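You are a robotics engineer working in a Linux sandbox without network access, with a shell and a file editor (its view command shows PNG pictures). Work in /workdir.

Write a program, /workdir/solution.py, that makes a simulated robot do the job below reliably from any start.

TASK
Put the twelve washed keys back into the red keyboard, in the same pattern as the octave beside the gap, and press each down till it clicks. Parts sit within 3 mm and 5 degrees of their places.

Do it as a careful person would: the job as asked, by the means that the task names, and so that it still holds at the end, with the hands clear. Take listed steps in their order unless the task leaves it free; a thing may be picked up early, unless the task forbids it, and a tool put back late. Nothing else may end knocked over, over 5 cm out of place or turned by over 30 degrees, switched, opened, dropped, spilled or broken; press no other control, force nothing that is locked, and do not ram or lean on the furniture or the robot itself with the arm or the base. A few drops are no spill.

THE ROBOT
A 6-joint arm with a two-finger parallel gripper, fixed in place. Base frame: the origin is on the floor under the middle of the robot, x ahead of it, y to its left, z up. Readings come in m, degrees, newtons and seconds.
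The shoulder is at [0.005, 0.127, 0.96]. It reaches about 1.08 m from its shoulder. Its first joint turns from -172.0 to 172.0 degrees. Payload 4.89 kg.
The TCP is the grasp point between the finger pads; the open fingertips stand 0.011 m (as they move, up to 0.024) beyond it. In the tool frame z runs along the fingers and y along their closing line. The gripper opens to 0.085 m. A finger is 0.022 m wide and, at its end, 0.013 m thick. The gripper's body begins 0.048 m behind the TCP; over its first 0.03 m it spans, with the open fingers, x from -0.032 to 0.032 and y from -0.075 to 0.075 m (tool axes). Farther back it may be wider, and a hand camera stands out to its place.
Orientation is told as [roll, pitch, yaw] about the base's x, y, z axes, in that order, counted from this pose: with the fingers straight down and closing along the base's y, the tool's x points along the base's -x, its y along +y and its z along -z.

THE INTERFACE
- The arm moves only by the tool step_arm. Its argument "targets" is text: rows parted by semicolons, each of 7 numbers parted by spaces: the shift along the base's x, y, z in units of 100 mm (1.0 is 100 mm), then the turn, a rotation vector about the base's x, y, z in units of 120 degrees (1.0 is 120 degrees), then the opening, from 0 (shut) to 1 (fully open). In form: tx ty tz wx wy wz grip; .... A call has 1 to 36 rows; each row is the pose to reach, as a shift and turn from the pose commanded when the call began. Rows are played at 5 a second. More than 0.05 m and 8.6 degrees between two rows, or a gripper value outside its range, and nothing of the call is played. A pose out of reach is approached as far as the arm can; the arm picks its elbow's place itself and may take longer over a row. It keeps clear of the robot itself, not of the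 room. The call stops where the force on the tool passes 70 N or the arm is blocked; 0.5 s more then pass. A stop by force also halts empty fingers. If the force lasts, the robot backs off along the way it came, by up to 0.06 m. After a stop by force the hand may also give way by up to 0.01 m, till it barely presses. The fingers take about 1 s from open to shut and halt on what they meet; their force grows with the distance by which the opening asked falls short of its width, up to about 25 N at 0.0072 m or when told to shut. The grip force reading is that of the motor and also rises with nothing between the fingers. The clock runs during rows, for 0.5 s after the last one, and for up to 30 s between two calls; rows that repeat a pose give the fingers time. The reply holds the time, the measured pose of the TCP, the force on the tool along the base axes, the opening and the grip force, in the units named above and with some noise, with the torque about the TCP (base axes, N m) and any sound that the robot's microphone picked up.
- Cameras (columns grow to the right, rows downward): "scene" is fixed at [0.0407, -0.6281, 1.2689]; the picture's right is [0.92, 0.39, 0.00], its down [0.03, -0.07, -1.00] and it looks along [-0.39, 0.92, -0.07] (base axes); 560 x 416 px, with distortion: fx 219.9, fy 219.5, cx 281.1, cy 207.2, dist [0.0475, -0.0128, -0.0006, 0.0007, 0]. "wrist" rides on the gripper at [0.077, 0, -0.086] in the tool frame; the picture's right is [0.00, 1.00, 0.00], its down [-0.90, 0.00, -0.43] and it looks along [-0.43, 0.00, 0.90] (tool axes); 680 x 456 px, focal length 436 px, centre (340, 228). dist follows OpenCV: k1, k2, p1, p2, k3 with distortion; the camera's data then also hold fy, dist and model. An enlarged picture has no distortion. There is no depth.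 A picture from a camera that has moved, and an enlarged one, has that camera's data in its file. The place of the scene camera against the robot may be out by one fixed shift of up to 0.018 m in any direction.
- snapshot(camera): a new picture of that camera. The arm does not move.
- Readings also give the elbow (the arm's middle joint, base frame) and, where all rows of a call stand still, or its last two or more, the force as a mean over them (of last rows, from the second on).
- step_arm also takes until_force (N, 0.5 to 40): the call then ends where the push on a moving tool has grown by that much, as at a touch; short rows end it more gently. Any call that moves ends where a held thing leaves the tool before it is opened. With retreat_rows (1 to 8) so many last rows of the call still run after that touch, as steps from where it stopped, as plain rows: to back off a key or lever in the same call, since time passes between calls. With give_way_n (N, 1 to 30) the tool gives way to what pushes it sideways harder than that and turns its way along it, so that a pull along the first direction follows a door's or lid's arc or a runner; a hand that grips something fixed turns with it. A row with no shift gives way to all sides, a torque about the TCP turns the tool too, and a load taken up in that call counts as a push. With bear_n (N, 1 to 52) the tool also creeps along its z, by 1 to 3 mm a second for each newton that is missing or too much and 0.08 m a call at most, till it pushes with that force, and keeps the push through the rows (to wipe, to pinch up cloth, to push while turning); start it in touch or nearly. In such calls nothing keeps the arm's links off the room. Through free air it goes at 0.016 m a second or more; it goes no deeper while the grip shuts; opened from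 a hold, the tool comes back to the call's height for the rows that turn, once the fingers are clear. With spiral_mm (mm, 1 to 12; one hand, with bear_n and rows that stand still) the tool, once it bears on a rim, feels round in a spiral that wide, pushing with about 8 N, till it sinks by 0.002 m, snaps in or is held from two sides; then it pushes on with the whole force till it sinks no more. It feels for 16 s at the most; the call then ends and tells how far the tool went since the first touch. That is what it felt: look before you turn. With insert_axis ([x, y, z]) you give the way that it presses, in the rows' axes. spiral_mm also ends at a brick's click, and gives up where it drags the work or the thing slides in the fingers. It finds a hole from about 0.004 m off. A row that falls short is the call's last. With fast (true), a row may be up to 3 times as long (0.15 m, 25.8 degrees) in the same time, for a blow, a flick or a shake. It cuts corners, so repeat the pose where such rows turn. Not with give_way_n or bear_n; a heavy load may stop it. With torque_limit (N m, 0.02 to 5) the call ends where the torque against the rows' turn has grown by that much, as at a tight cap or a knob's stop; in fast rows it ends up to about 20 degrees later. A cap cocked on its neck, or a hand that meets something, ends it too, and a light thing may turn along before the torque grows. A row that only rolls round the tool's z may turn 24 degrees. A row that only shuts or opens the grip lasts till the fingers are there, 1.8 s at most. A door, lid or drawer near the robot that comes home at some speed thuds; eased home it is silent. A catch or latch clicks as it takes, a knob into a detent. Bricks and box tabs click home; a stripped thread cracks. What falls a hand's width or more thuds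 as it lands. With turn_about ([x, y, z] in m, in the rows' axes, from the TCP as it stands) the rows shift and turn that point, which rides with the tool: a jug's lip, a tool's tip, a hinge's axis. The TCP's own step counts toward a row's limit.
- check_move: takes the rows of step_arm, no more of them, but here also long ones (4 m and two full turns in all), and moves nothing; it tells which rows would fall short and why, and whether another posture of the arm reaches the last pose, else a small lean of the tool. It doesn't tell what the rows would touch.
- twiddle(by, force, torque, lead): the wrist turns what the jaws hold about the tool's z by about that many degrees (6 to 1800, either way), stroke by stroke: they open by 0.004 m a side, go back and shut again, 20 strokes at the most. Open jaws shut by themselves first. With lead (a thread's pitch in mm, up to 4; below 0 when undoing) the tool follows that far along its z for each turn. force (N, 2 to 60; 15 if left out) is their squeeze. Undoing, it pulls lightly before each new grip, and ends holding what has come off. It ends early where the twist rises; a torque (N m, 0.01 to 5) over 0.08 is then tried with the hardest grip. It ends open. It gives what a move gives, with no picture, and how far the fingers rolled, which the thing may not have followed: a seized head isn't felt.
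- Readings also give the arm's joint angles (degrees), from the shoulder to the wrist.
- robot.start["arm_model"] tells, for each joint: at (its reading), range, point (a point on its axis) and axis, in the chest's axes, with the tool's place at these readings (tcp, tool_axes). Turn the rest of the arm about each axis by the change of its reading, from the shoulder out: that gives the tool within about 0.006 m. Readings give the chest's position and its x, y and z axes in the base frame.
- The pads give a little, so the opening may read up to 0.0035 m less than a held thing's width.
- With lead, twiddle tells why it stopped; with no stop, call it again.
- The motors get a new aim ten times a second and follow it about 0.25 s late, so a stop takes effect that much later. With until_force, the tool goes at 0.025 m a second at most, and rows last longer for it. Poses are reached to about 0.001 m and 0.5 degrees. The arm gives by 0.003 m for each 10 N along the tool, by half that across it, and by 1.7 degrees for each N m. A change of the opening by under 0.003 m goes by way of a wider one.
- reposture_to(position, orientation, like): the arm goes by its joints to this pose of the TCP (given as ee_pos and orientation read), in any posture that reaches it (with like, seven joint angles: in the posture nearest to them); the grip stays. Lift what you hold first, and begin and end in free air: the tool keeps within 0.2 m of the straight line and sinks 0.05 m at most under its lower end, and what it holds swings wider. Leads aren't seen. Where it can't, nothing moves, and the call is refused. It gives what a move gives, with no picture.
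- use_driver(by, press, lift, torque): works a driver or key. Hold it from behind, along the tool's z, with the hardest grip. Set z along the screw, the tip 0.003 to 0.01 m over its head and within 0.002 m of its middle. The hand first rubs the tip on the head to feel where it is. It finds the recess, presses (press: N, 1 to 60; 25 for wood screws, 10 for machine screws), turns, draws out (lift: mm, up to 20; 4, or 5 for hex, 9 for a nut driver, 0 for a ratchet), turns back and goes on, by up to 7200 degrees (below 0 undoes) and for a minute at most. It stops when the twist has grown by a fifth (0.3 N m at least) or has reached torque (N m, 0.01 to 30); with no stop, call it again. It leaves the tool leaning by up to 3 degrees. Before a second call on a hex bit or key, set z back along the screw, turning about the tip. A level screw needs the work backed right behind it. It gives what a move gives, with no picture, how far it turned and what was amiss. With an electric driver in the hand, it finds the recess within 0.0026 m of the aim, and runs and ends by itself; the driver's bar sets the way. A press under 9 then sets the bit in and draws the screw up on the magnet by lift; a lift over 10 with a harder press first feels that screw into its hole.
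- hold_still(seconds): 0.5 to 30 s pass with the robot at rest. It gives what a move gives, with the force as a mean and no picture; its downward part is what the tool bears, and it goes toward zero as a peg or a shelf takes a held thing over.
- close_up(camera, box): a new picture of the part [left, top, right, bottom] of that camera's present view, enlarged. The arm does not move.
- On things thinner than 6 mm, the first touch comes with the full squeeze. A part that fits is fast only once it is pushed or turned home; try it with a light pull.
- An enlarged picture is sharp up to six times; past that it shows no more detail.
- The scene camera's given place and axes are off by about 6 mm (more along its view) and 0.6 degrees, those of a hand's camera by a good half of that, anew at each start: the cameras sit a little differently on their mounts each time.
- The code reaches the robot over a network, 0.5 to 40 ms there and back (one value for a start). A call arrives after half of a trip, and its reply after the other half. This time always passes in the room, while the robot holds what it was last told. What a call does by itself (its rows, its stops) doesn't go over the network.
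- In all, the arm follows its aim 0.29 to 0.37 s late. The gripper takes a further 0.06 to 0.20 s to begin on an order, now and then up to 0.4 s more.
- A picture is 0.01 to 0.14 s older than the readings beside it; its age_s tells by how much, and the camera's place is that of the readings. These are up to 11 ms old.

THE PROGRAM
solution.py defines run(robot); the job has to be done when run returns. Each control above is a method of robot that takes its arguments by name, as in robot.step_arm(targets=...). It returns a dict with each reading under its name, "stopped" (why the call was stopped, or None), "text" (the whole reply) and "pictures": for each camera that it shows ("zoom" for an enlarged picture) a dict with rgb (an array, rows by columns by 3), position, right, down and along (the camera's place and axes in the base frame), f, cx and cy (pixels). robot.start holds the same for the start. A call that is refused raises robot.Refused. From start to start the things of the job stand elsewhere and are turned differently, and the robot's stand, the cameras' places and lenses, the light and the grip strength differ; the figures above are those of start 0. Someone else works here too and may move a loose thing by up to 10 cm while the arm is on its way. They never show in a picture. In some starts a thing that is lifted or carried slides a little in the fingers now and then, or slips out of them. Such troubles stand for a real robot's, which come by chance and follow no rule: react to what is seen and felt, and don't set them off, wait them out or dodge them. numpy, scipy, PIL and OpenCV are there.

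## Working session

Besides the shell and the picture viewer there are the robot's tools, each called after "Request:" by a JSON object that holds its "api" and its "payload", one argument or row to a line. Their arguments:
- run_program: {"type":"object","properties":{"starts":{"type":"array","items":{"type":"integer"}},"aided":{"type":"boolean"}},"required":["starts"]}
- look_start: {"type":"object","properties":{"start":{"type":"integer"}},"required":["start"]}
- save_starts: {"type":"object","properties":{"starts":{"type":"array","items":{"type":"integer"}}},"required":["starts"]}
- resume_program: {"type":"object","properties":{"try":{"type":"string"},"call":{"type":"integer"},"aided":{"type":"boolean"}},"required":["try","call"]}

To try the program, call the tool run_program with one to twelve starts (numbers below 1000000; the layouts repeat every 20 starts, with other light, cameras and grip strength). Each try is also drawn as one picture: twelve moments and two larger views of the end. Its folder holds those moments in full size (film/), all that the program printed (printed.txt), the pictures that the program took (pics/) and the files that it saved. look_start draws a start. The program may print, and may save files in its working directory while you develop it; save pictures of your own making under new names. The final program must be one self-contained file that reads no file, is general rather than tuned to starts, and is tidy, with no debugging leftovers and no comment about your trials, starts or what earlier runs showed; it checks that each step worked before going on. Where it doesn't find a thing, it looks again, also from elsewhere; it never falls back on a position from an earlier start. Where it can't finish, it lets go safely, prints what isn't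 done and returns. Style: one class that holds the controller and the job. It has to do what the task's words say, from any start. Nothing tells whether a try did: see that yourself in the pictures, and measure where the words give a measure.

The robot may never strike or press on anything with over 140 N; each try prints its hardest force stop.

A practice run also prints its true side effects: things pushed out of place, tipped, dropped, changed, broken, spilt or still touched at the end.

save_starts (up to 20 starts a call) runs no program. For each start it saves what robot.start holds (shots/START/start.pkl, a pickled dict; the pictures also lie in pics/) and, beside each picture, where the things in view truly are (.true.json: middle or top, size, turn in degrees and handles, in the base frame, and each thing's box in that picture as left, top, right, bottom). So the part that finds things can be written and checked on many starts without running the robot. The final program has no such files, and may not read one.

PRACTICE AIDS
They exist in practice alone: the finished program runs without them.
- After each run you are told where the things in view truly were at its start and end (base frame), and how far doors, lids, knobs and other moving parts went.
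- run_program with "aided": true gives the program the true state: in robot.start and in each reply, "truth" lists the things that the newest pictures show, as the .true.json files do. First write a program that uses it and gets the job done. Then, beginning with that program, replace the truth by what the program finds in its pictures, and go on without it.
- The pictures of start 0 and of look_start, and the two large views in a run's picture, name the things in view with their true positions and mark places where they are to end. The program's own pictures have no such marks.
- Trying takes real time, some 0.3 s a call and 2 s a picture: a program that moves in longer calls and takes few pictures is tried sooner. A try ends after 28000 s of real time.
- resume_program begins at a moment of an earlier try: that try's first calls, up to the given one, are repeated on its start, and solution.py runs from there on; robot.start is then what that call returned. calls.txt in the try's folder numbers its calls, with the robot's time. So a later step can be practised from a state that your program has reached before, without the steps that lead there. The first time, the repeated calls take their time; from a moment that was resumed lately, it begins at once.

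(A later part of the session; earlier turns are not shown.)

View /workdir/pics/m_scene0.png

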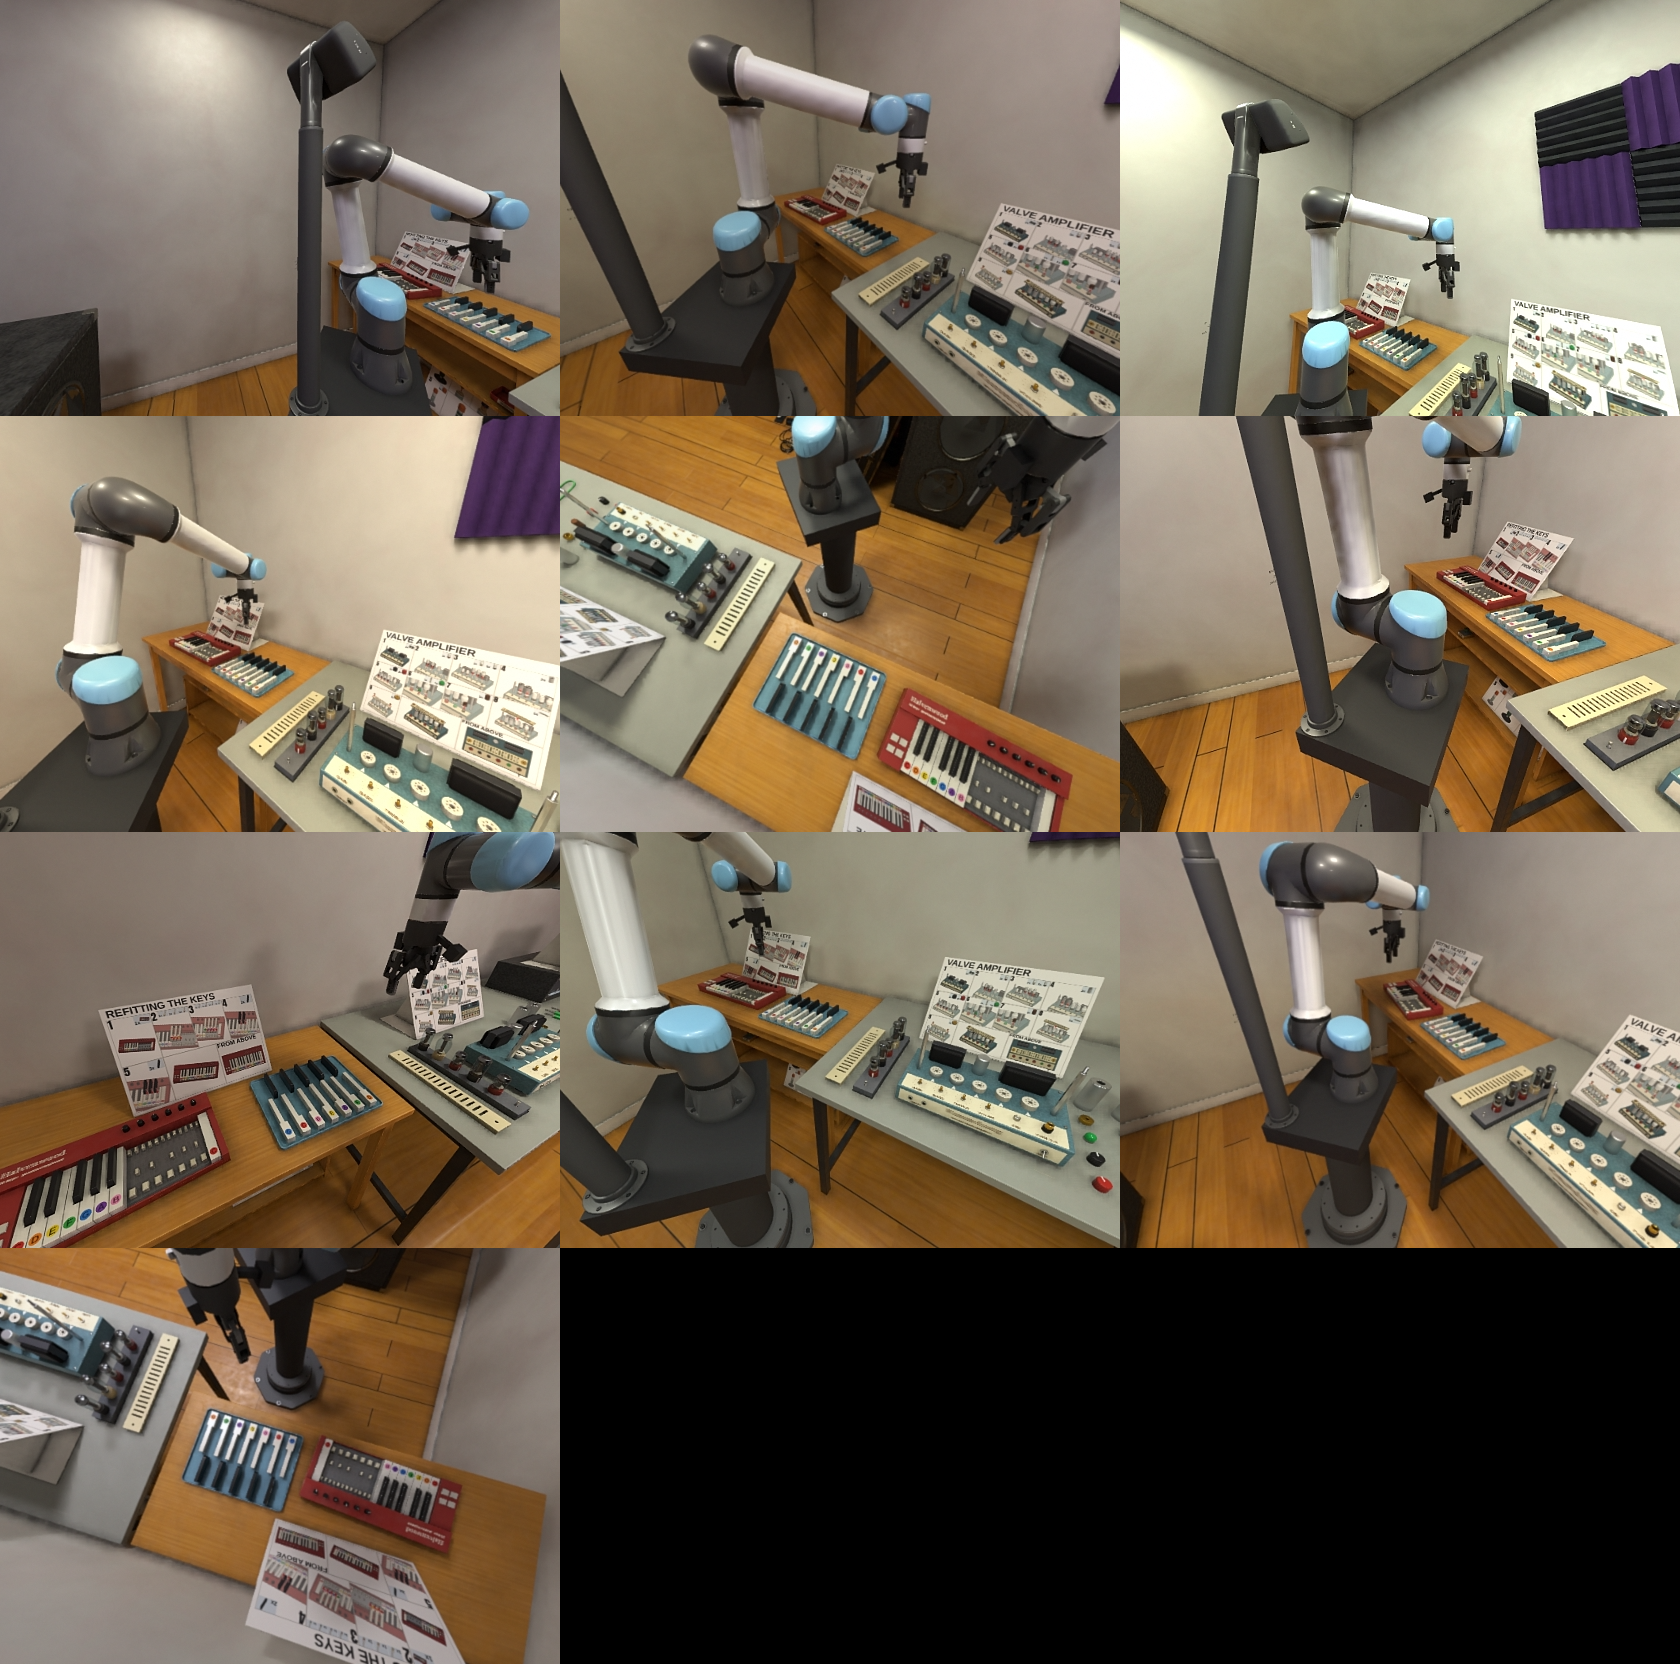

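View /workdir/pics/m_wrist0.png

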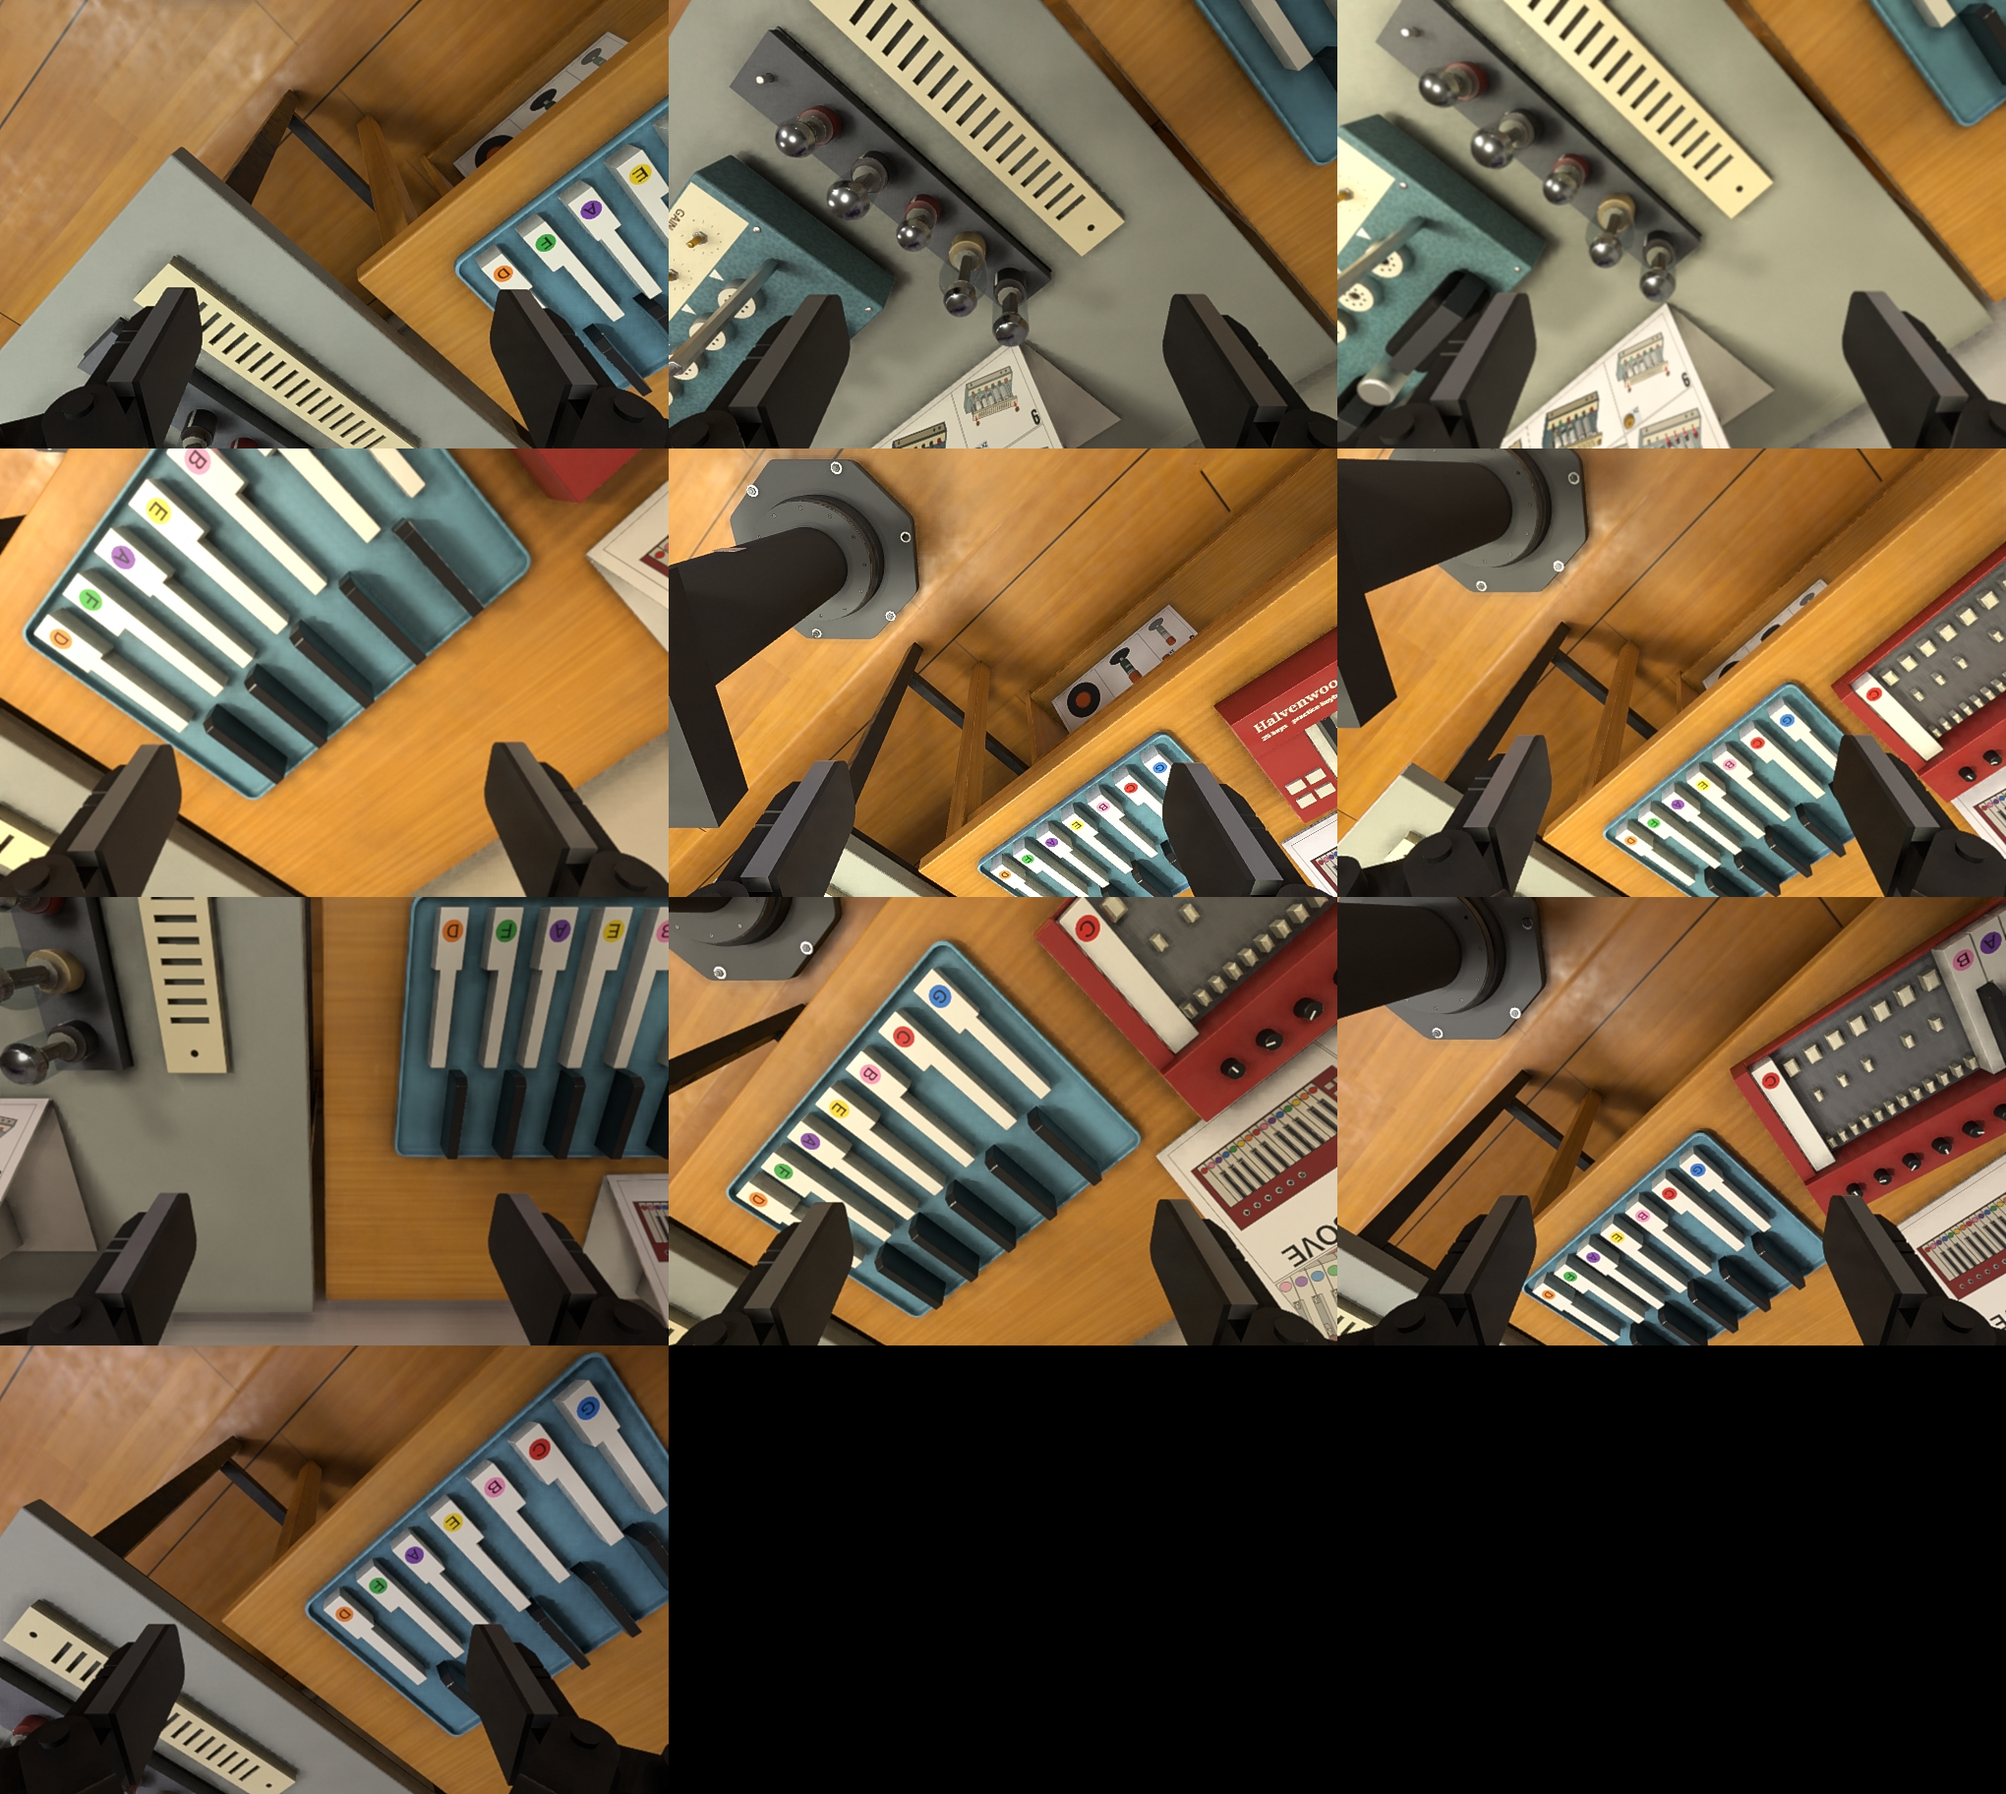

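```bash
cd /workdir; python3 -c "
import json,pickle
for i in range(20):
    d=pickle.load(open(f'shots/{i}/start.pkl','rb'))
    T={}
    for cam in ('scene','wrist'):
        t=json.load(open(f'shots/{i}/pics/000_{cam}.true.json'))
        for th in t['things']:
            T[(th['name'],tuple(th.get('centre',[])))]=th
    print('==',i,d['ee_pos'],d['orientation'],d['joint angles'],'cam',d['pictures']['scene']['position'], 'f',d['pictures']['wrist']['f'], d['pictures']['wrist']['rgb'].shape, d['pictures']['wrist'].get('dist'), 'base',d['arm_model']['point'][0])
    s=''
    for th in T.values():
        if 'key' in th['name']:
            s+=f\"{th['name'][:5]} {th['centre']} {th['yaw']}; \"
    print(s)
    print(sorted(set(th['name'] for th in T.values() if 'key' not in th['name'])))
"
```

```text
== 0 [0.3564, 0.2747, 0.9809] [0.0, 0.1, 0.0] [23.5, -10.7, 0.0, 123.9, 113.2, 90.0, 23.4] cam [ 0.0407 -0.6281  1.2689] f 436.5 (456, 680, 3) None base [0.06, 0.0, 0.0]
pract [0.155, 0.88, 0.75] -54.0; red d [0.361, 0.613, 0.734] -45.0; orang [0.517, 0.457, 0.734] -45.0; yello [0.424, 0.551, 0.734] -45.0; green [0.486, 0.489, 0.734] -45.0; blue  [0.33, 0.644, 0.734] -45.0; purpl [0.455, 0.52, 0.734] -45.0; pink  [0.392, 0.582, 0.734] -45.0; black [0.429, 0.712, 0.739] -45.0; black [0.468, 0.673, 0.739] -45.0; black [0.507, 0.634, 0.739] -45.0; black [0.546, 0.595, 0.739] -45.0; black [0.585, 0.556, 0.739] -45.0; 
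['short preamp valve', 'tall power valve', 'valve guard']
== 1 [0.5301, 0.1815, 1.0446] [0.0, 0.0, 0.0] [5.7, 0.8, 0.0, 103.6, 104.5, 90.0, 5.7] cam [ 0.3973 -0.478   1.2619] f 436.5 (456, 680, 3) None base [0.06, 0.0, 0.0]
pract [0.064, 0.804, 0.75] -40.0; red d [0.291, 0.542, 0.734] -45.0; orang [0.446, 0.387, 0.734] -45.0; yello [0.353, 0.48, 0.734] -45.0; green [0.415, 0.418, 0.734] -45.0; blue  [0.26, 0.573, 0.734] -45.0; purpl [0.384, 0.449, 0.734] -45.0; pink  [0.322, 0.511, 0.734] -45.0; black [0.359, 0.641, 0.739] -45.0; black [0.397, 0.602, 0.739] -45.0; black [0.436, 0.564, 0.739] -45.0; black [0.475, 0.525, 0.739] -45.0; black [0.514, 0.486, 0.739] -45.0; 
['bulbous rectifier valve', 'short preamp valve', 'tall power valve']
== 2 [0.4604, 0.2379, 1.0601] [0.0, 0.0, 0.0] [14.0, -5.1, 0.0, 107.0, 102.0, 90.0, 14.0] cam [ 0.2213 -0.6264  1.274 ] f 436.5 (456, 680, 3) None base [0.06, 0.0, 0.0]
pract [-0.006, 0.85, 0.75] -49.0; red d [0.185, 0.578, 0.734] -45.0; orang [0.34, 0.422, 0.734] -45.0; yello [0.247, 0.515, 0.734] -45.0; green [0.309, 0.453, 0.734] -45.0; blue  [0.153, 0.609, 0.734] -45.0; purpl [0.278, 0.484, 0.734] -45.0; pink  [0.216, 0.547, 0.734] -45.0; black [0.252, 0.677, 0.739] -45.0; black [0.291, 0.638, 0.739] -45.0; black [0.33, 0.599, 0.739] -45.0; black [0.369, 0.56, 0.739] -45.0; black [0.408, 0.521, 0.739] -45.0; 
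['bulbous rectifier valve', 'short preamp valve', 'tall power valve']
== 3 [0.3303, 0.5286, 0.9739] [0.0, 0.0, 0.0] [49.9, 16.0, 0.0, 96.9, 112.9, 90.0, 49.9] cam [ 0.4019 -0.4773  1.2634] f 436.5 (456, 680, 3) None base [0.06, 0.0, 0.0]
pract [0.053, 0.761, 0.75] -44.0; red d [0.255, 0.507, 0.734] -45.0; orang [0.411, 0.351, 0.734] -45.0; yello [0.317, 0.445, 0.734] -45.0; green [0.38, 0.383, 0.734] -45.0; blue  [0.224, 0.538, 0.734] -45.0; purpl [0.349, 0.414, 0.734] -45.0; pink  [0.286, 0.476, 0.734] -45.0; black [0.323, 0.606, 0.739] -45.0; black [0.362, 0.567, 0.739] -45.0; black [0.401, 0.528, 0.739] -45.0; black [0.44, 0.489, 0.739] -45.0; black [0.479, 0.45, 0.739] -45.0; keybo [0.224, 0.933, 0.853] -42.0; 
['drying tray']
== 4 [-0.1314, 0.4546, 1.0834] [0.1, 0.0, 0.0] [97.1, -1.8, 0.0, 100.5, 98.8, 90.0, 97.1] cam [0.2174 0.6433 1.4079] f 436.5 (456, 680, 3) None base [0.06, 0.0, 0.0]
pract [-0.025, 0.928, 0.75] 131.0; red d [0.185, 0.648, 0.734] -45.0; orang [0.34, 0.493, 0.734] -45.0; yello [0.247, 0.586, 0.734] -45.0; green [0.309, 0.524, 0.734] -45.0; blue  [0.153, 0.68, 0.734] -45.0; purpl [0.278, 0.555, 0.734] -45.0; pink  [0.216, 0.617, 0.734] -45.0; black [0.252, 0.747, 0.739] -45.0; black [0.291, 0.709, 0.739] -45.0; black [0.33, 0.67, 0.739] -45.0; black [0.369, 0.631, 0.739] -45.0; black [0.408, 0.592, 0.739] -45.0; 
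[]
== 5 [0.0066, 0.4497, 1.0701] [0.0, 0.0, 0.0] [79.5, -7.2, 0.0, 107.4, 100.2, 90.0, 79.5] cam [ 0.2119 -0.4811  1.2585] f 436.5 (456, 680, 3) None base [0.06, 0.0, 0.0]
pract [0.065, 0.843, 0.75] -43.0; red d [0.255, 0.578, 0.734] -45.0; orang [0.411, 0.422, 0.734] -45.0; yello [0.317, 0.515, 0.734] -45.0; green [0.38, 0.453, 0.734] -45.0; blue  [0.224, 0.609, 0.734] -45.0; purpl [0.349, 0.484, 0.734] -45.0; pink  [0.286, 0.547, 0.734] -45.0; black [0.323, 0.677, 0.739] -45.0; black [0.362, 0.638, 0.739] -45.0; black [0.401, 0.599, 0.739] -45.0; black [0.44, 0.56, 0.739] -45.0; black [0.479, 0.521, 0.739] -45.0; 
[]
== 6 [0.6071, -0.0365, 1.0418] [0.0, 0.0, 0.0] [-18.0, 7.1, 0.0, 97.4, 104.5, 90.0, -18.0] cam [0.2377 0.4917 1.257 ] f 436.5 (456, 680, 3) None base [0.06, 0.0, 0.0]
pract [0.625, 0.693, 0.75] -86.0; red d [0.589, 0.278, 0.734] -90.0; orang [0.589, 0.058, 0.734] -90.0; yello [0.589, 0.19, 0.734] -90.0; green [0.589, 0.102, 0.734] -90.0; blue  [0.589, 0.322, 0.734] -90.0; purpl [0.589, 0.146, 0.734] -90.0; pink  [0.589, 0.234, 0.734] -90.0; black [0.707, 0.3, 0.739] -90.0; black [0.707, 0.245, 0.739] -90.0; black [0.707, 0.19, 0.739] -90.0; black [0.707, 0.135, 0.739] -90.0; black [0.707, 0.08, 0.739] -90.0; 
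['bulbous rectifier valve', 'tall power valve', 'valve guard']
== 7 [0.178, 0.5853, 0.997] [0.0, 0.0, 0.0] [65.6, 15.3, 0.0, 94.2, 109.5, 90.0, 65.6] cam [ 0.2248 -0.4809  1.2572] f 436.5 (456, 680, 3) None base [0.06, 0.0, 0.0]
pract [0.029, 0.831, 0.75] -45.0; red d [0.22, 0.542, 0.734] -45.0; orang [0.375, 0.387, 0.734] -45.0; yello [0.282, 0.48, 0.734] -45.0; green [0.344, 0.418, 0.734] -45.0; blue  [0.189, 0.573, 0.734] -45.0; purpl [0.313, 0.449, 0.734] -45.0; pink  [0.251, 0.511, 0.734] -45.0; black [0.288, 0.641, 0.739] -45.0; black [0.327, 0.602, 0.739] -45.0; black [0.366, 0.564, 0.739] -45.0; black [0.404, 0.525, 0.739] -45.0; black [0.443, 0.486, 0.739] -45.0; keybo [0.223, 0.947, 0.853] -44.0; 
['drying tray']
== 8 [0.019, 0.5475, 1.0565] [0.0, 0.0, 0.0] [80.1, 6.7, 0.0, 95.6, 102.3, 90.0, 80.1] cam [ 0.3947 -0.6306  1.4178] f 436.5 (456, 680, 3) None base [0.06, 0.0, 0.0]
pract [0.037, 0.837, 0.75] -55.0; red d [0.255, 0.578, 0.734] -45.0; orang [0.411, 0.422, 0.734] -45.0; yello [0.317, 0.515, 0.734] -45.0; green [0.38, 0.453, 0.734] -45.0; blue  [0.224, 0.609, 0.734] -45.0; purpl [0.349, 0.484, 0.734] -45.0; pink  [0.286, 0.547, 0.734] -45.0; black [0.323, 0.677, 0.739] -45.0; black [0.362, 0.638, 0.739] -45.0; black [0.401, 0.599, 0.739] -45.0; black [0.44, 0.56, 0.739] -45.0; black [0.479, 0.521, 0.739] -45.0; 
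[]
== 9 [0.3393, 0.3387, 1.0044] [0.0, 0.0, 0.0] [32.7, -6.7, 0.0, 117.0, 110.2, 90.0, 32.8] cam [0.3983 0.6469 1.407 ] f 436.5 (456, 680, 3) None base [0.06, 0.0, 0.0]
pract [0.139, 0.792, 0.75] -48.0; red d [0.361, 0.542, 0.734] -45.0; orang [0.517, 0.387, 0.734] -45.0; yello [0.424, 0.48, 0.734] -45.0; green [0.486, 0.418, 0.734] -45.0; blue  [0.33, 0.573, 0.734] -45.0; purpl [0.455, 0.449, 0.734] -45.0; pink  [0.392, 0.511, 0.734] -45.0; black [0.429, 0.641, 0.739] -45.0; black [0.468, 0.602, 0.739] -45.0; black [0.507, 0.564, 0.739] -45.0; black [0.546, 0.525, 0.739] -45.0; black [0.585, 0.486, 0.739] -45.0; 
['drying tray', 'valve guard']
== 10 [0.2137, 0.4107, 1.0641] [0.0, 0.0, 0.0] [51.7, -9.1, 0.0, 109.9, 100.8, 90.0, 51.7] cam [0.3899 0.6512 1.4091] f 436.5 (456, 680, 3) None base [0.06, 0.0, 0.0]
pract [0.041, 0.767, 0.75] -44.0; red d [0.255, 0.507, 0.734] -45.0; orang [0.411, 0.351, 0.734] -45.0; yello [0.317, 0.445, 0.734] -45.0; green [0.38, 0.383, 0.734] -45.0; blue  [0.224, 0.538, 0.734] -45.0; purpl [0.349, 0.414, 0.734] -45.0; pink  [0.286, 0.476, 0.734] -45.0; black [0.323, 0.606, 0.739] -45.0; black [0.362, 0.567, 0.739] -45.0; black [0.401, 0.528, 0.739] -45.0; black [0.44, 0.489, 0.739] -45.0; black [0.479, 0.45, 0.739] -45.0; 
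['drying tray']
== 11 [-0.0443, 0.5822, 1.016] [0.0, 0.0, 0.0] [87.1, 13.8, 0.0, 93.3, 107.1, 90.0, 87.1] cam [ 0.2311 -0.6333  1.4178] f 436.5 (456, 680, 3) None base [0.06, 0.0, 0.0]
pract [0.016, 0.713, 0.75] -43.0; red d [0.22, 0.472, 0.734] -45.0; orang [0.375, 0.316, 0.734] -45.0; yello [0.282, 0.409, 0.734] -45.0; green [0.344, 0.347, 0.734] -45.0; blue  [0.189, 0.503, 0.734] -45.0; purpl [0.313, 0.378, 0.734] -45.0; pink  [0.251, 0.441, 0.734] -45.0; black [0.288, 0.571, 0.739] -45.0; black [0.327, 0.532, 0.739] -45.0; black [0.366, 0.493, 0.739] -45.0; black [0.404, 0.454, 0.739] -45.0; black [0.443, 0.415, 0.739] -45.0; 
[]
== 12 [-0.2183, 0.5038, 1.0118] [0.0, 0.0, 0.0] [105.5, 11.9, 0.0, 96.3, 108.1, 90.0, 105.5] cam [0.3898 0.5074 1.4104] f 436.5 (456, 680, 3) None base [0.06, 0.0, 0.0]
pract [0.012, 0.785, 0.75] -50.0; red d [0.22, 0.542, 0.734] -45.0; orang [0.375, 0.387, 0.734] -45.0; yello [0.282, 0.48, 0.734] -45.0; green [0.344, 0.418, 0.734] -45.0; blue  [0.189, 0.573, 0.734] -45.0; purpl [0.313, 0.449, 0.734] -45.0; pink  [0.251, 0.511, 0.734] -45.0; black [0.288, 0.641, 0.739] -45.0; black [0.327, 0.602, 0.739] -45.0; black [0.366, 0.564, 0.739] -45.0; black [0.404, 0.525, 0.739] -45.0; black [0.443, 0.486, 0.739] -45.0; 
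[]
== 13 [0.0905, 0.4333, 1.0376] [0.0, 0.0, 0.0] [68.0, -8.9, 0.0, 113.7, 104.8, 90.0, 68.0] cam [ 0.3899 -0.4788  1.4261] f 436.5 (456, 680, 3) None base [0.06, 0.0, 0.0]
pract [0.025, 0.928, 0.75] -42.0; red d [0.255, 0.648, 0.734] -45.0; orang [0.411, 0.493, 0.734] -45.0; yello [0.317, 0.586, 0.734] -45.0; green [0.38, 0.524, 0.734] -45.0; blue  [0.224, 0.68, 0.734] -45.0; purpl [0.349, 0.555, 0.734] -45.0; pink  [0.286, 0.617, 0.734] -45.0; black [0.323, 0.747, 0.739] -45.0; black [0.362, 0.709, 0.739] -45.0; black [0.401, 0.67, 0.739] -45.0; black [0.44, 0.631, 0.739] -45.0; black [0.479, 0.592, 0.739] -45.0; 
['drying tray']
== 14 [0.201, 0.5048, 0.9911] [0.0, 0.0, 0.0] [59.6, 6.0, 0.0, 106.5, 112.5, 90.0, 59.6] cam [0.3942 0.5039 1.2478] f 436.5 (456, 680, 3) None base [0.06, 0.0, 0.0]
pract [0.103, 0.821, 0.75] -47.0; red d [0.326, 0.578, 0.734] -45.0; orang [0.482, 0.422, 0.734] -45.0; yello [0.388, 0.515, 0.734] -45.0; green [0.45, 0.453, 0.734] -45.0; blue  [0.295, 0.609, 0.734] -45.0; purpl [0.419, 0.484, 0.734] -45.0; pink  [0.357, 0.547, 0.734] -45.0; black [0.394, 0.677, 0.739] -45.0; black [0.433, 0.638, 0.739] -45.0; black [0.472, 0.599, 0.739] -45.0; black [0.511, 0.56, 0.739] -45.0; black [0.549, 0.521, 0.739] -45.0; 
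['drying tray']
== 15 [0.0893, 0.4747, 0.9914] [0.0, 0.0, 0.0] [70.1, -0.7, 0.0, 113.4, 112.7, 90.0, 70.1] cam [0.3905 0.6449 1.2494] f 436.5 (456, 680, 3) None base [0.06, 0.0, 0.0]
pract [0.039, 0.747, 0.75] -51.0; red d [0.255, 0.507, 0.734] -45.0; orang [0.411, 0.351, 0.734] -45.0; yello [0.317, 0.445, 0.734] -45.0; green [0.38, 0.383, 0.734] -45.0; blue  [0.224, 0.538, 0.734] -45.0; purpl [0.349, 0.414, 0.734] -45.0; pink  [0.286, 0.476, 0.734] -45.0; black [0.323, 0.606, 0.739] -45.0; black [0.362, 0.567, 0.739] -45.0; black [0.401, 0.528, 0.739] -45.0; black [0.44, 0.489, 0.739] -45.0; black [0.479, 0.45, 0.739] -45.0; 
['drying tray']
== 16 [0.5263, 0.193, 1.0238] [0.0, 0.0, 0.0] [7.1, 1.7, 0.0, 105.9, 107.6, 90.0, 7.1] cam [ 0.2214 -0.4827  1.2542] f 436.5 (456, 680, 3) None base [0.06, 0.0, 0.0]
pract [0.123, 0.84, 0.75] -37.0; red d [0.326, 0.578, 0.734] -45.0; orang [0.482, 0.422, 0.734] -45.0; yello [0.388, 0.515, 0.734] -45.0; green [0.45, 0.453, 0.734] -45.0; blue  [0.295, 0.609, 0.734] -45.0; purpl [0.419, 0.484, 0.734] -45.0; pink  [0.357, 0.547, 0.734] -45.0; black [0.394, 0.677, 0.739] -45.0; black [0.433, 0.638, 0.739] -45.0; black [0.472, 0.599, 0.739] -45.0; black [0.511, 0.56, 0.739] -45.0; black [0.549, 0.521, 0.739] -45.0; 
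['short preamp valve', 'tall power valve']
== 17 [0.3122, 0.4667, 1.0512] [0.0, 0.0, 0.0] [47.0, 4.3, 0.0, 99.0, 103.4, 90.0, 47.0] cam [ 0.4049 -0.6316  1.4163] f 436.5 (456, 680, 3) None base [0.06, 0.0, 0.0]
pract [-0.007, 0.847, 0.75] -51.0; red d [0.183, 0.581, 0.734] -45.0; orang [0.338, 0.425, 0.734] -45.0; yello [0.245, 0.519, 0.734] -45.0; green [0.307, 0.456, 0.734] -45.0; blue  [0.152, 0.613, 0.734] -45.0; purpl [0.276, 0.487, 0.734] -45.0; pink  [0.214, 0.55, 0.734] -45.0; black [0.252, 0.68, 0.739] -45.0; black [0.291, 0.641, 0.739] -45.0; black [0.329, 0.601, 0.739] -45.0; black [0.368, 0.562, 0.739] -45.0; black [0.406, 0.523, 0.739] -45.0; 
['bulbous rectifier valve', 'drying tray', 'valve guard']
== 18 [0.5473, 0.1214, 1.0171] [0.0, 0.0, 0.1] [-1.5, 1.7, 0.0, 107.0, 108.7, 90.0, -1.5] cam [ 0.2299 -0.6318  1.4188] f 436.5 (456, 680, 3) None base [0.06, 0.0, 0.0]
pract [0.614, 0.666, 0.75] -85.0; red d [0.589, 0.328, 0.734] -90.0; orang [0.589, 0.108, 0.734] -90.0; yello [0.589, 0.24, 0.734] -90.0; green [0.589, 0.152, 0.734] -90.0; blue  [0.589, 0.372, 0.734] -90.0; purpl [0.589, 0.196, 0.734] -90.0; pink  [0.589, 0.284, 0.734] -90.0; black [0.707, 0.35, 0.739] -90.0; black [0.707, 0.295, 0.739] -90.0; black [0.707, 0.24, 0.739] -90.0; black [0.707, 0.185, 0.739] -90.0; black [0.707, 0.13, 0.739] -90.0; 
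['bulbous rectifier valve', 'drying tray', 'valve guard']
== 19 [0.4157, 0.2545, 1.0062] [0.0, 0.0, 0.0] [17.8, -7.0, 0.0, 117.0, 109.9, 90.0, 17.7] cam [0.3946 0.6396 1.4099] f 436.5 (456, 680, 3) None base [0.06, 0.0, 0.0]
pract [0.007, 0.847, 0.75] -43.0; red d [0.22, 0.613, 0.734] -45.0; orang [0.375, 0.457, 0.734] -45.0; yello [0.282, 0.551, 0.734] -45.0; green [0.344, 0.489, 0.734] -45.0; blue  [0.189, 0.644, 0.734] -45.0; purpl [0.313, 0.52, 0.734] -45.0; pink  [0.251, 0.582, 0.734] -45.0; black [0.288, 0.712, 0.739] -45.0; black [0.327, 0.673, 0.739] -45.0; black [0.366, 0.634, 0.739] -45.0; black [0.404, 0.595, 0.739] -45.0; black [0.443, 0.556, 0.739] -45.0; 
['short preamp valve', 'tall power valve', 'valve guard']
```

View /workdir/pics/m_scene1.png

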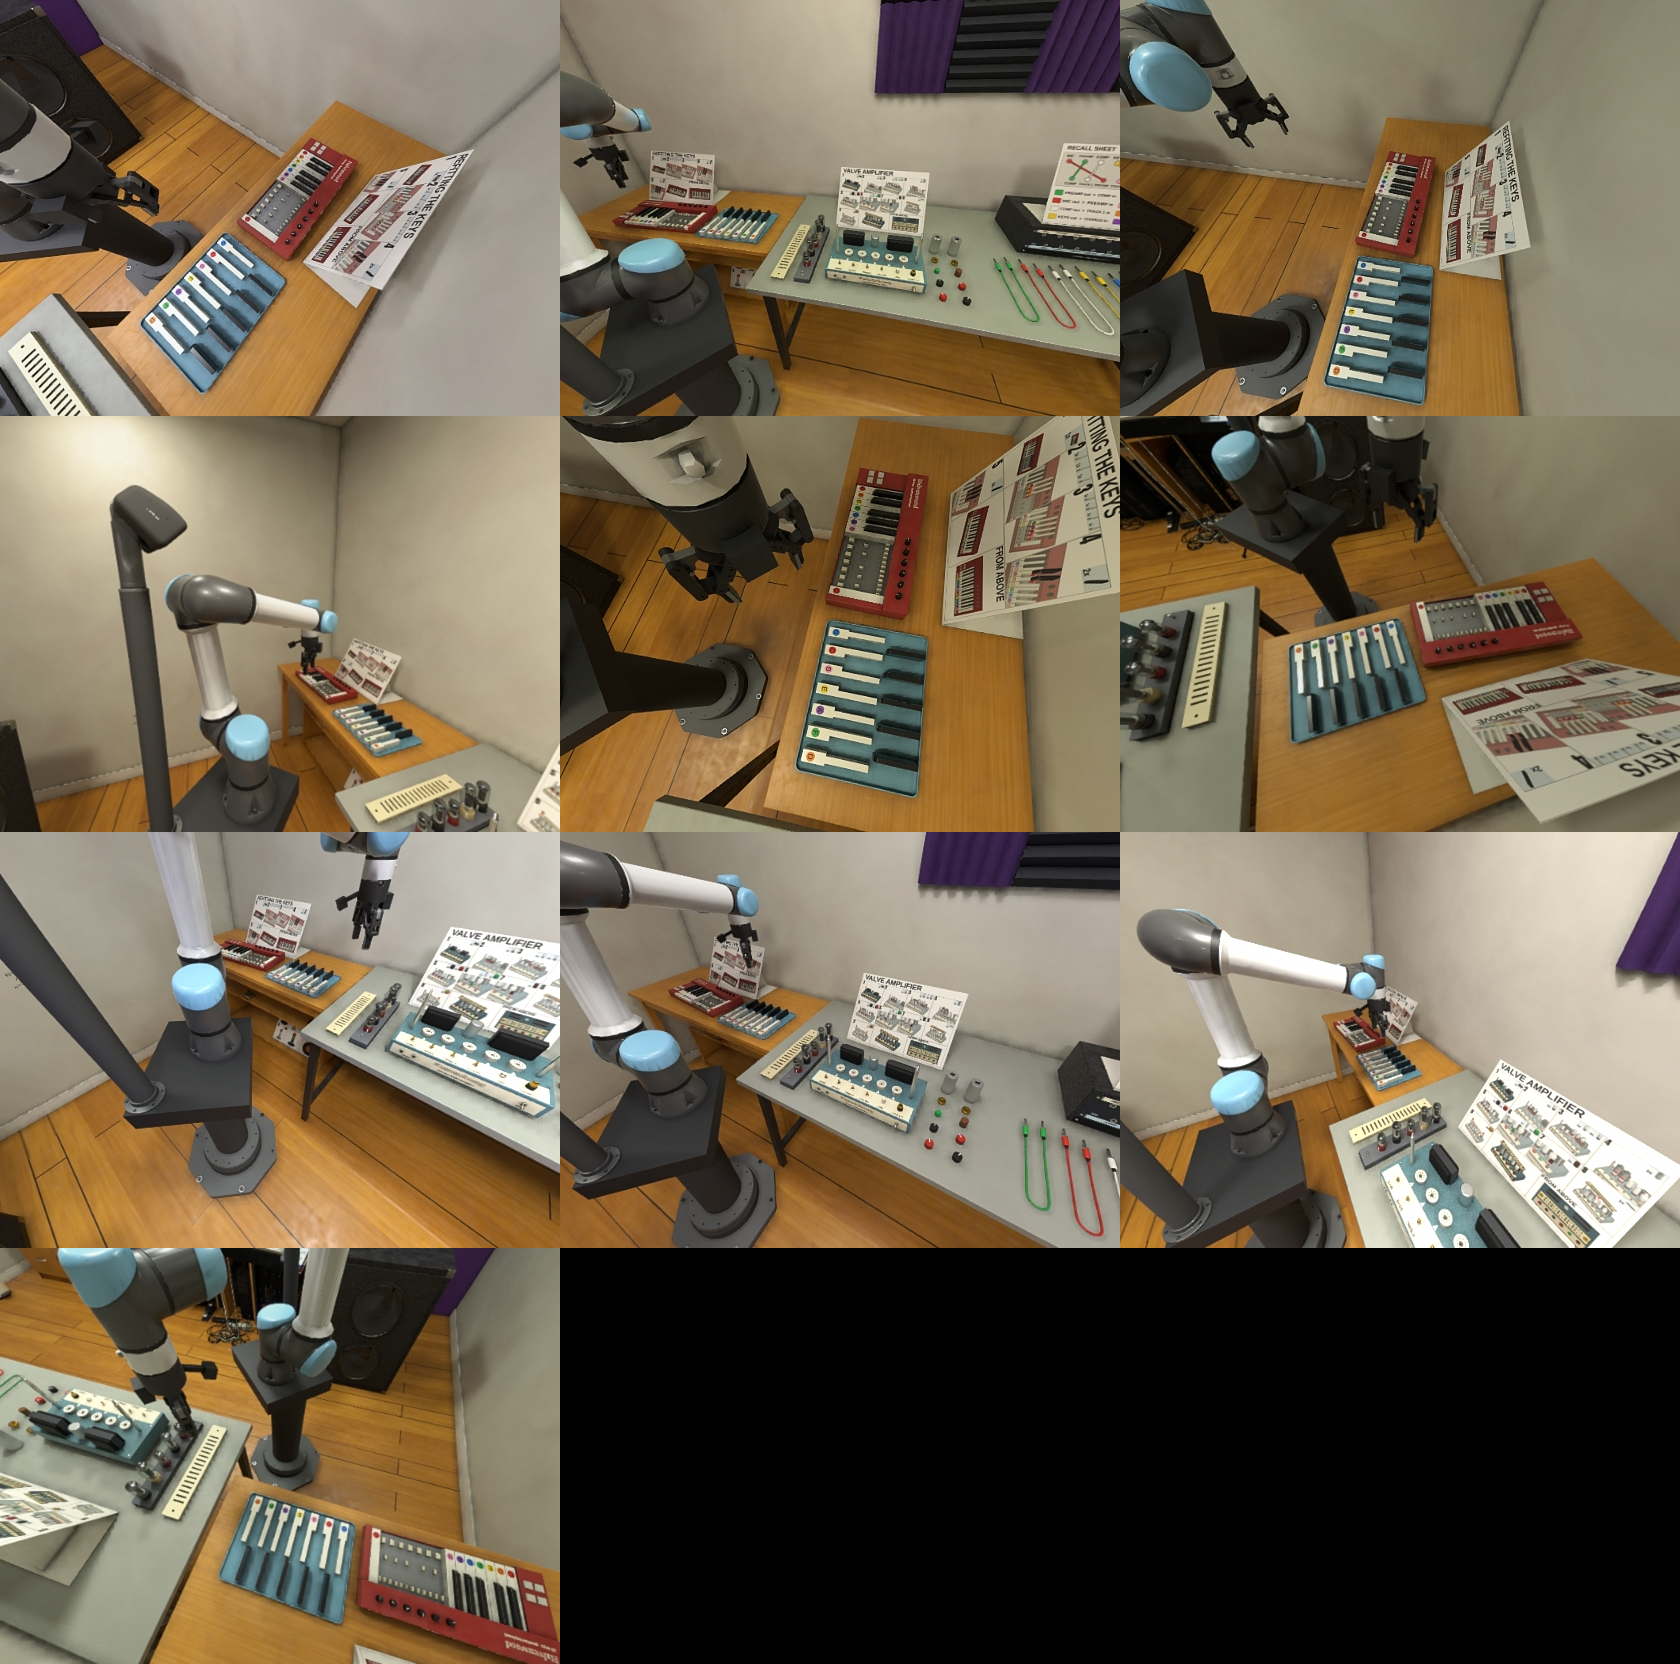

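```bash
mkdir -p /workdir/dev; cd /workdir; cat > dev/base.py <<'EOF'
import numpy as np, pickle, time
from scipy.spatial.transform import Rotation as Rot
R0=np.diag([-1.,1,-1])
def rz(d): return Rot.from_euler('z',d,degrees=True).as_matrix()
def ry(d): return Rot.from_euler('y',d,degrees=True).as_matrix()
def rx(d): return Rot.from_euler('x',d,degrees=True).as_matrix()
def ori(yaw,pitch=0,roll=0): return rz(yaw)@ry(pitch)@rx(roll)@R0
CAM=np.array([0.077,0,-0.086]); TILT=np.degrees(np.arctan2(.43,.90))
class Arm:
    def __init__(s,robot):
        s.r=robot; s.last=robot.start; s.grip=min(1,robot.start['opening']/0.085); s.n=0
    @property
    def p(s): return np.array(s.last['ee_pos'])
    @property
    def R(s): return Rot.from_euler('xyz',s.last['orientation'],degrees=True).as_matrix()@R0
    def go(s,p,R=None,grip=None,step=0.04,hold=1,**kw):
        if R is None: R=s.R
        if grip is not None: s.grip=grip
        d=np.array(p)-s.p; w=Rot.from_matrix(R@s.R.T).as_rotvec(degrees=True)
        n=int(max(1,np.ceil(np.linalg.norm(d)/step),np.ceil(np.linalg.norm(w)/8)))
        assert n+hold<=36,n
        rows=[list(d*10*min(k,n)/n)+list(w/120*min(k,n)/n)+[s.grip] for k in range(1,n+1+hold)]
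        s.last=s.r.step_arm(targets=';'.join(' '.join('%.5f'%v for v in r) for r in rows),**kw)
        return s.last
    def show(s,tag=''):
        l=s.last
        print(tag,'t',l['t'],l['ee_pos'],l['orientation'],'F',l['wrist_force'],'T',l['ft_torque'],'op',l['opening'],l['grasp_force'],'stop',l['stopped'],[ (k,l[k]) for k in l if 'sound' in k])
    def snap(s,name,cam='wrist',box=None):
        r=s.r.snapshot(camera=cam) if box is None else s.r.close_up(camera=cam,box=box)
        pic=list(r['pictures'].values())[0]
        pickle.dump(dict(pic=pic,ee=s.last['ee_pos'],ori=s.last['orientation'],op=s.last['opening'],truth=r.get('truth')),open(name+'.pkl','wb'))
        from PIL import Image
        Image.fromarray(pic['rgb']).save(name+'.png')
        return pic
    def look(s,target,yaw,dist,down=90):
        # camera looks at target, from yaw, elevation 'down'
        R=ori(yaw,pitch=down-(90-TILT))
        al=R@np.array([-np.sin(np.radians(TILT)),0,np.cos(np.radians(TILT))])
        return s.go(np.array(target)-al*dist-R@CAM,R)
def truth(robot,name):
    return [t for t in robot.start['truth'] if t['name']==name]
EOF
cat dev/base.py > solution.py; cat >> solution.py <<'EOF'
def run(robot):
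    a=Arm(robot)
    print(robot.start['truth'])
    kb=truth(robot,'practice keyboard')[0]; c=np.array(kb['centre']); yaw=kb['yaw']+90
    card=np.array([0.223,0.947,0.853])
    r=a.look(card,yaw,0.45,down=45); print(r['text'],r.keys(),r['pictures'].keys())
    a.snap('card')
    a.snap('card_z1',box=[120,100,380,280]);a.snap('card_z2',box=[300,100,560,280])
    a.look(c,yaw,0.40,down=85); a.show()
    a.snap('kb')
    u=rz(kb['yaw'])[:,0]
    a.look(c+u*0.1,yaw,0.24,down=88); a.show()
    a.snap('gap')
    a.look(c+u*0.1,yaw,0.24,down=45); a.show()
    a.snap('gap_front')
    a.look(c+u*0.1,yaw+70,0.26,down=50); a.show()
    a.snap('gap_side')
    t=np.array(truth(robot,'yellow dot key')[0]['centre'])+np.array([.03,.03,0])
    a.look(t,45,0.33,down=85); a.show()
    a.snap('tray')
    a.look(t,45+70,0.33,down=40); a.show()
    r=a.snap('tray_side')
    print(a.r.snapshot(camera='wrist')['truth'])
EOF
```

```text
(no output)
```

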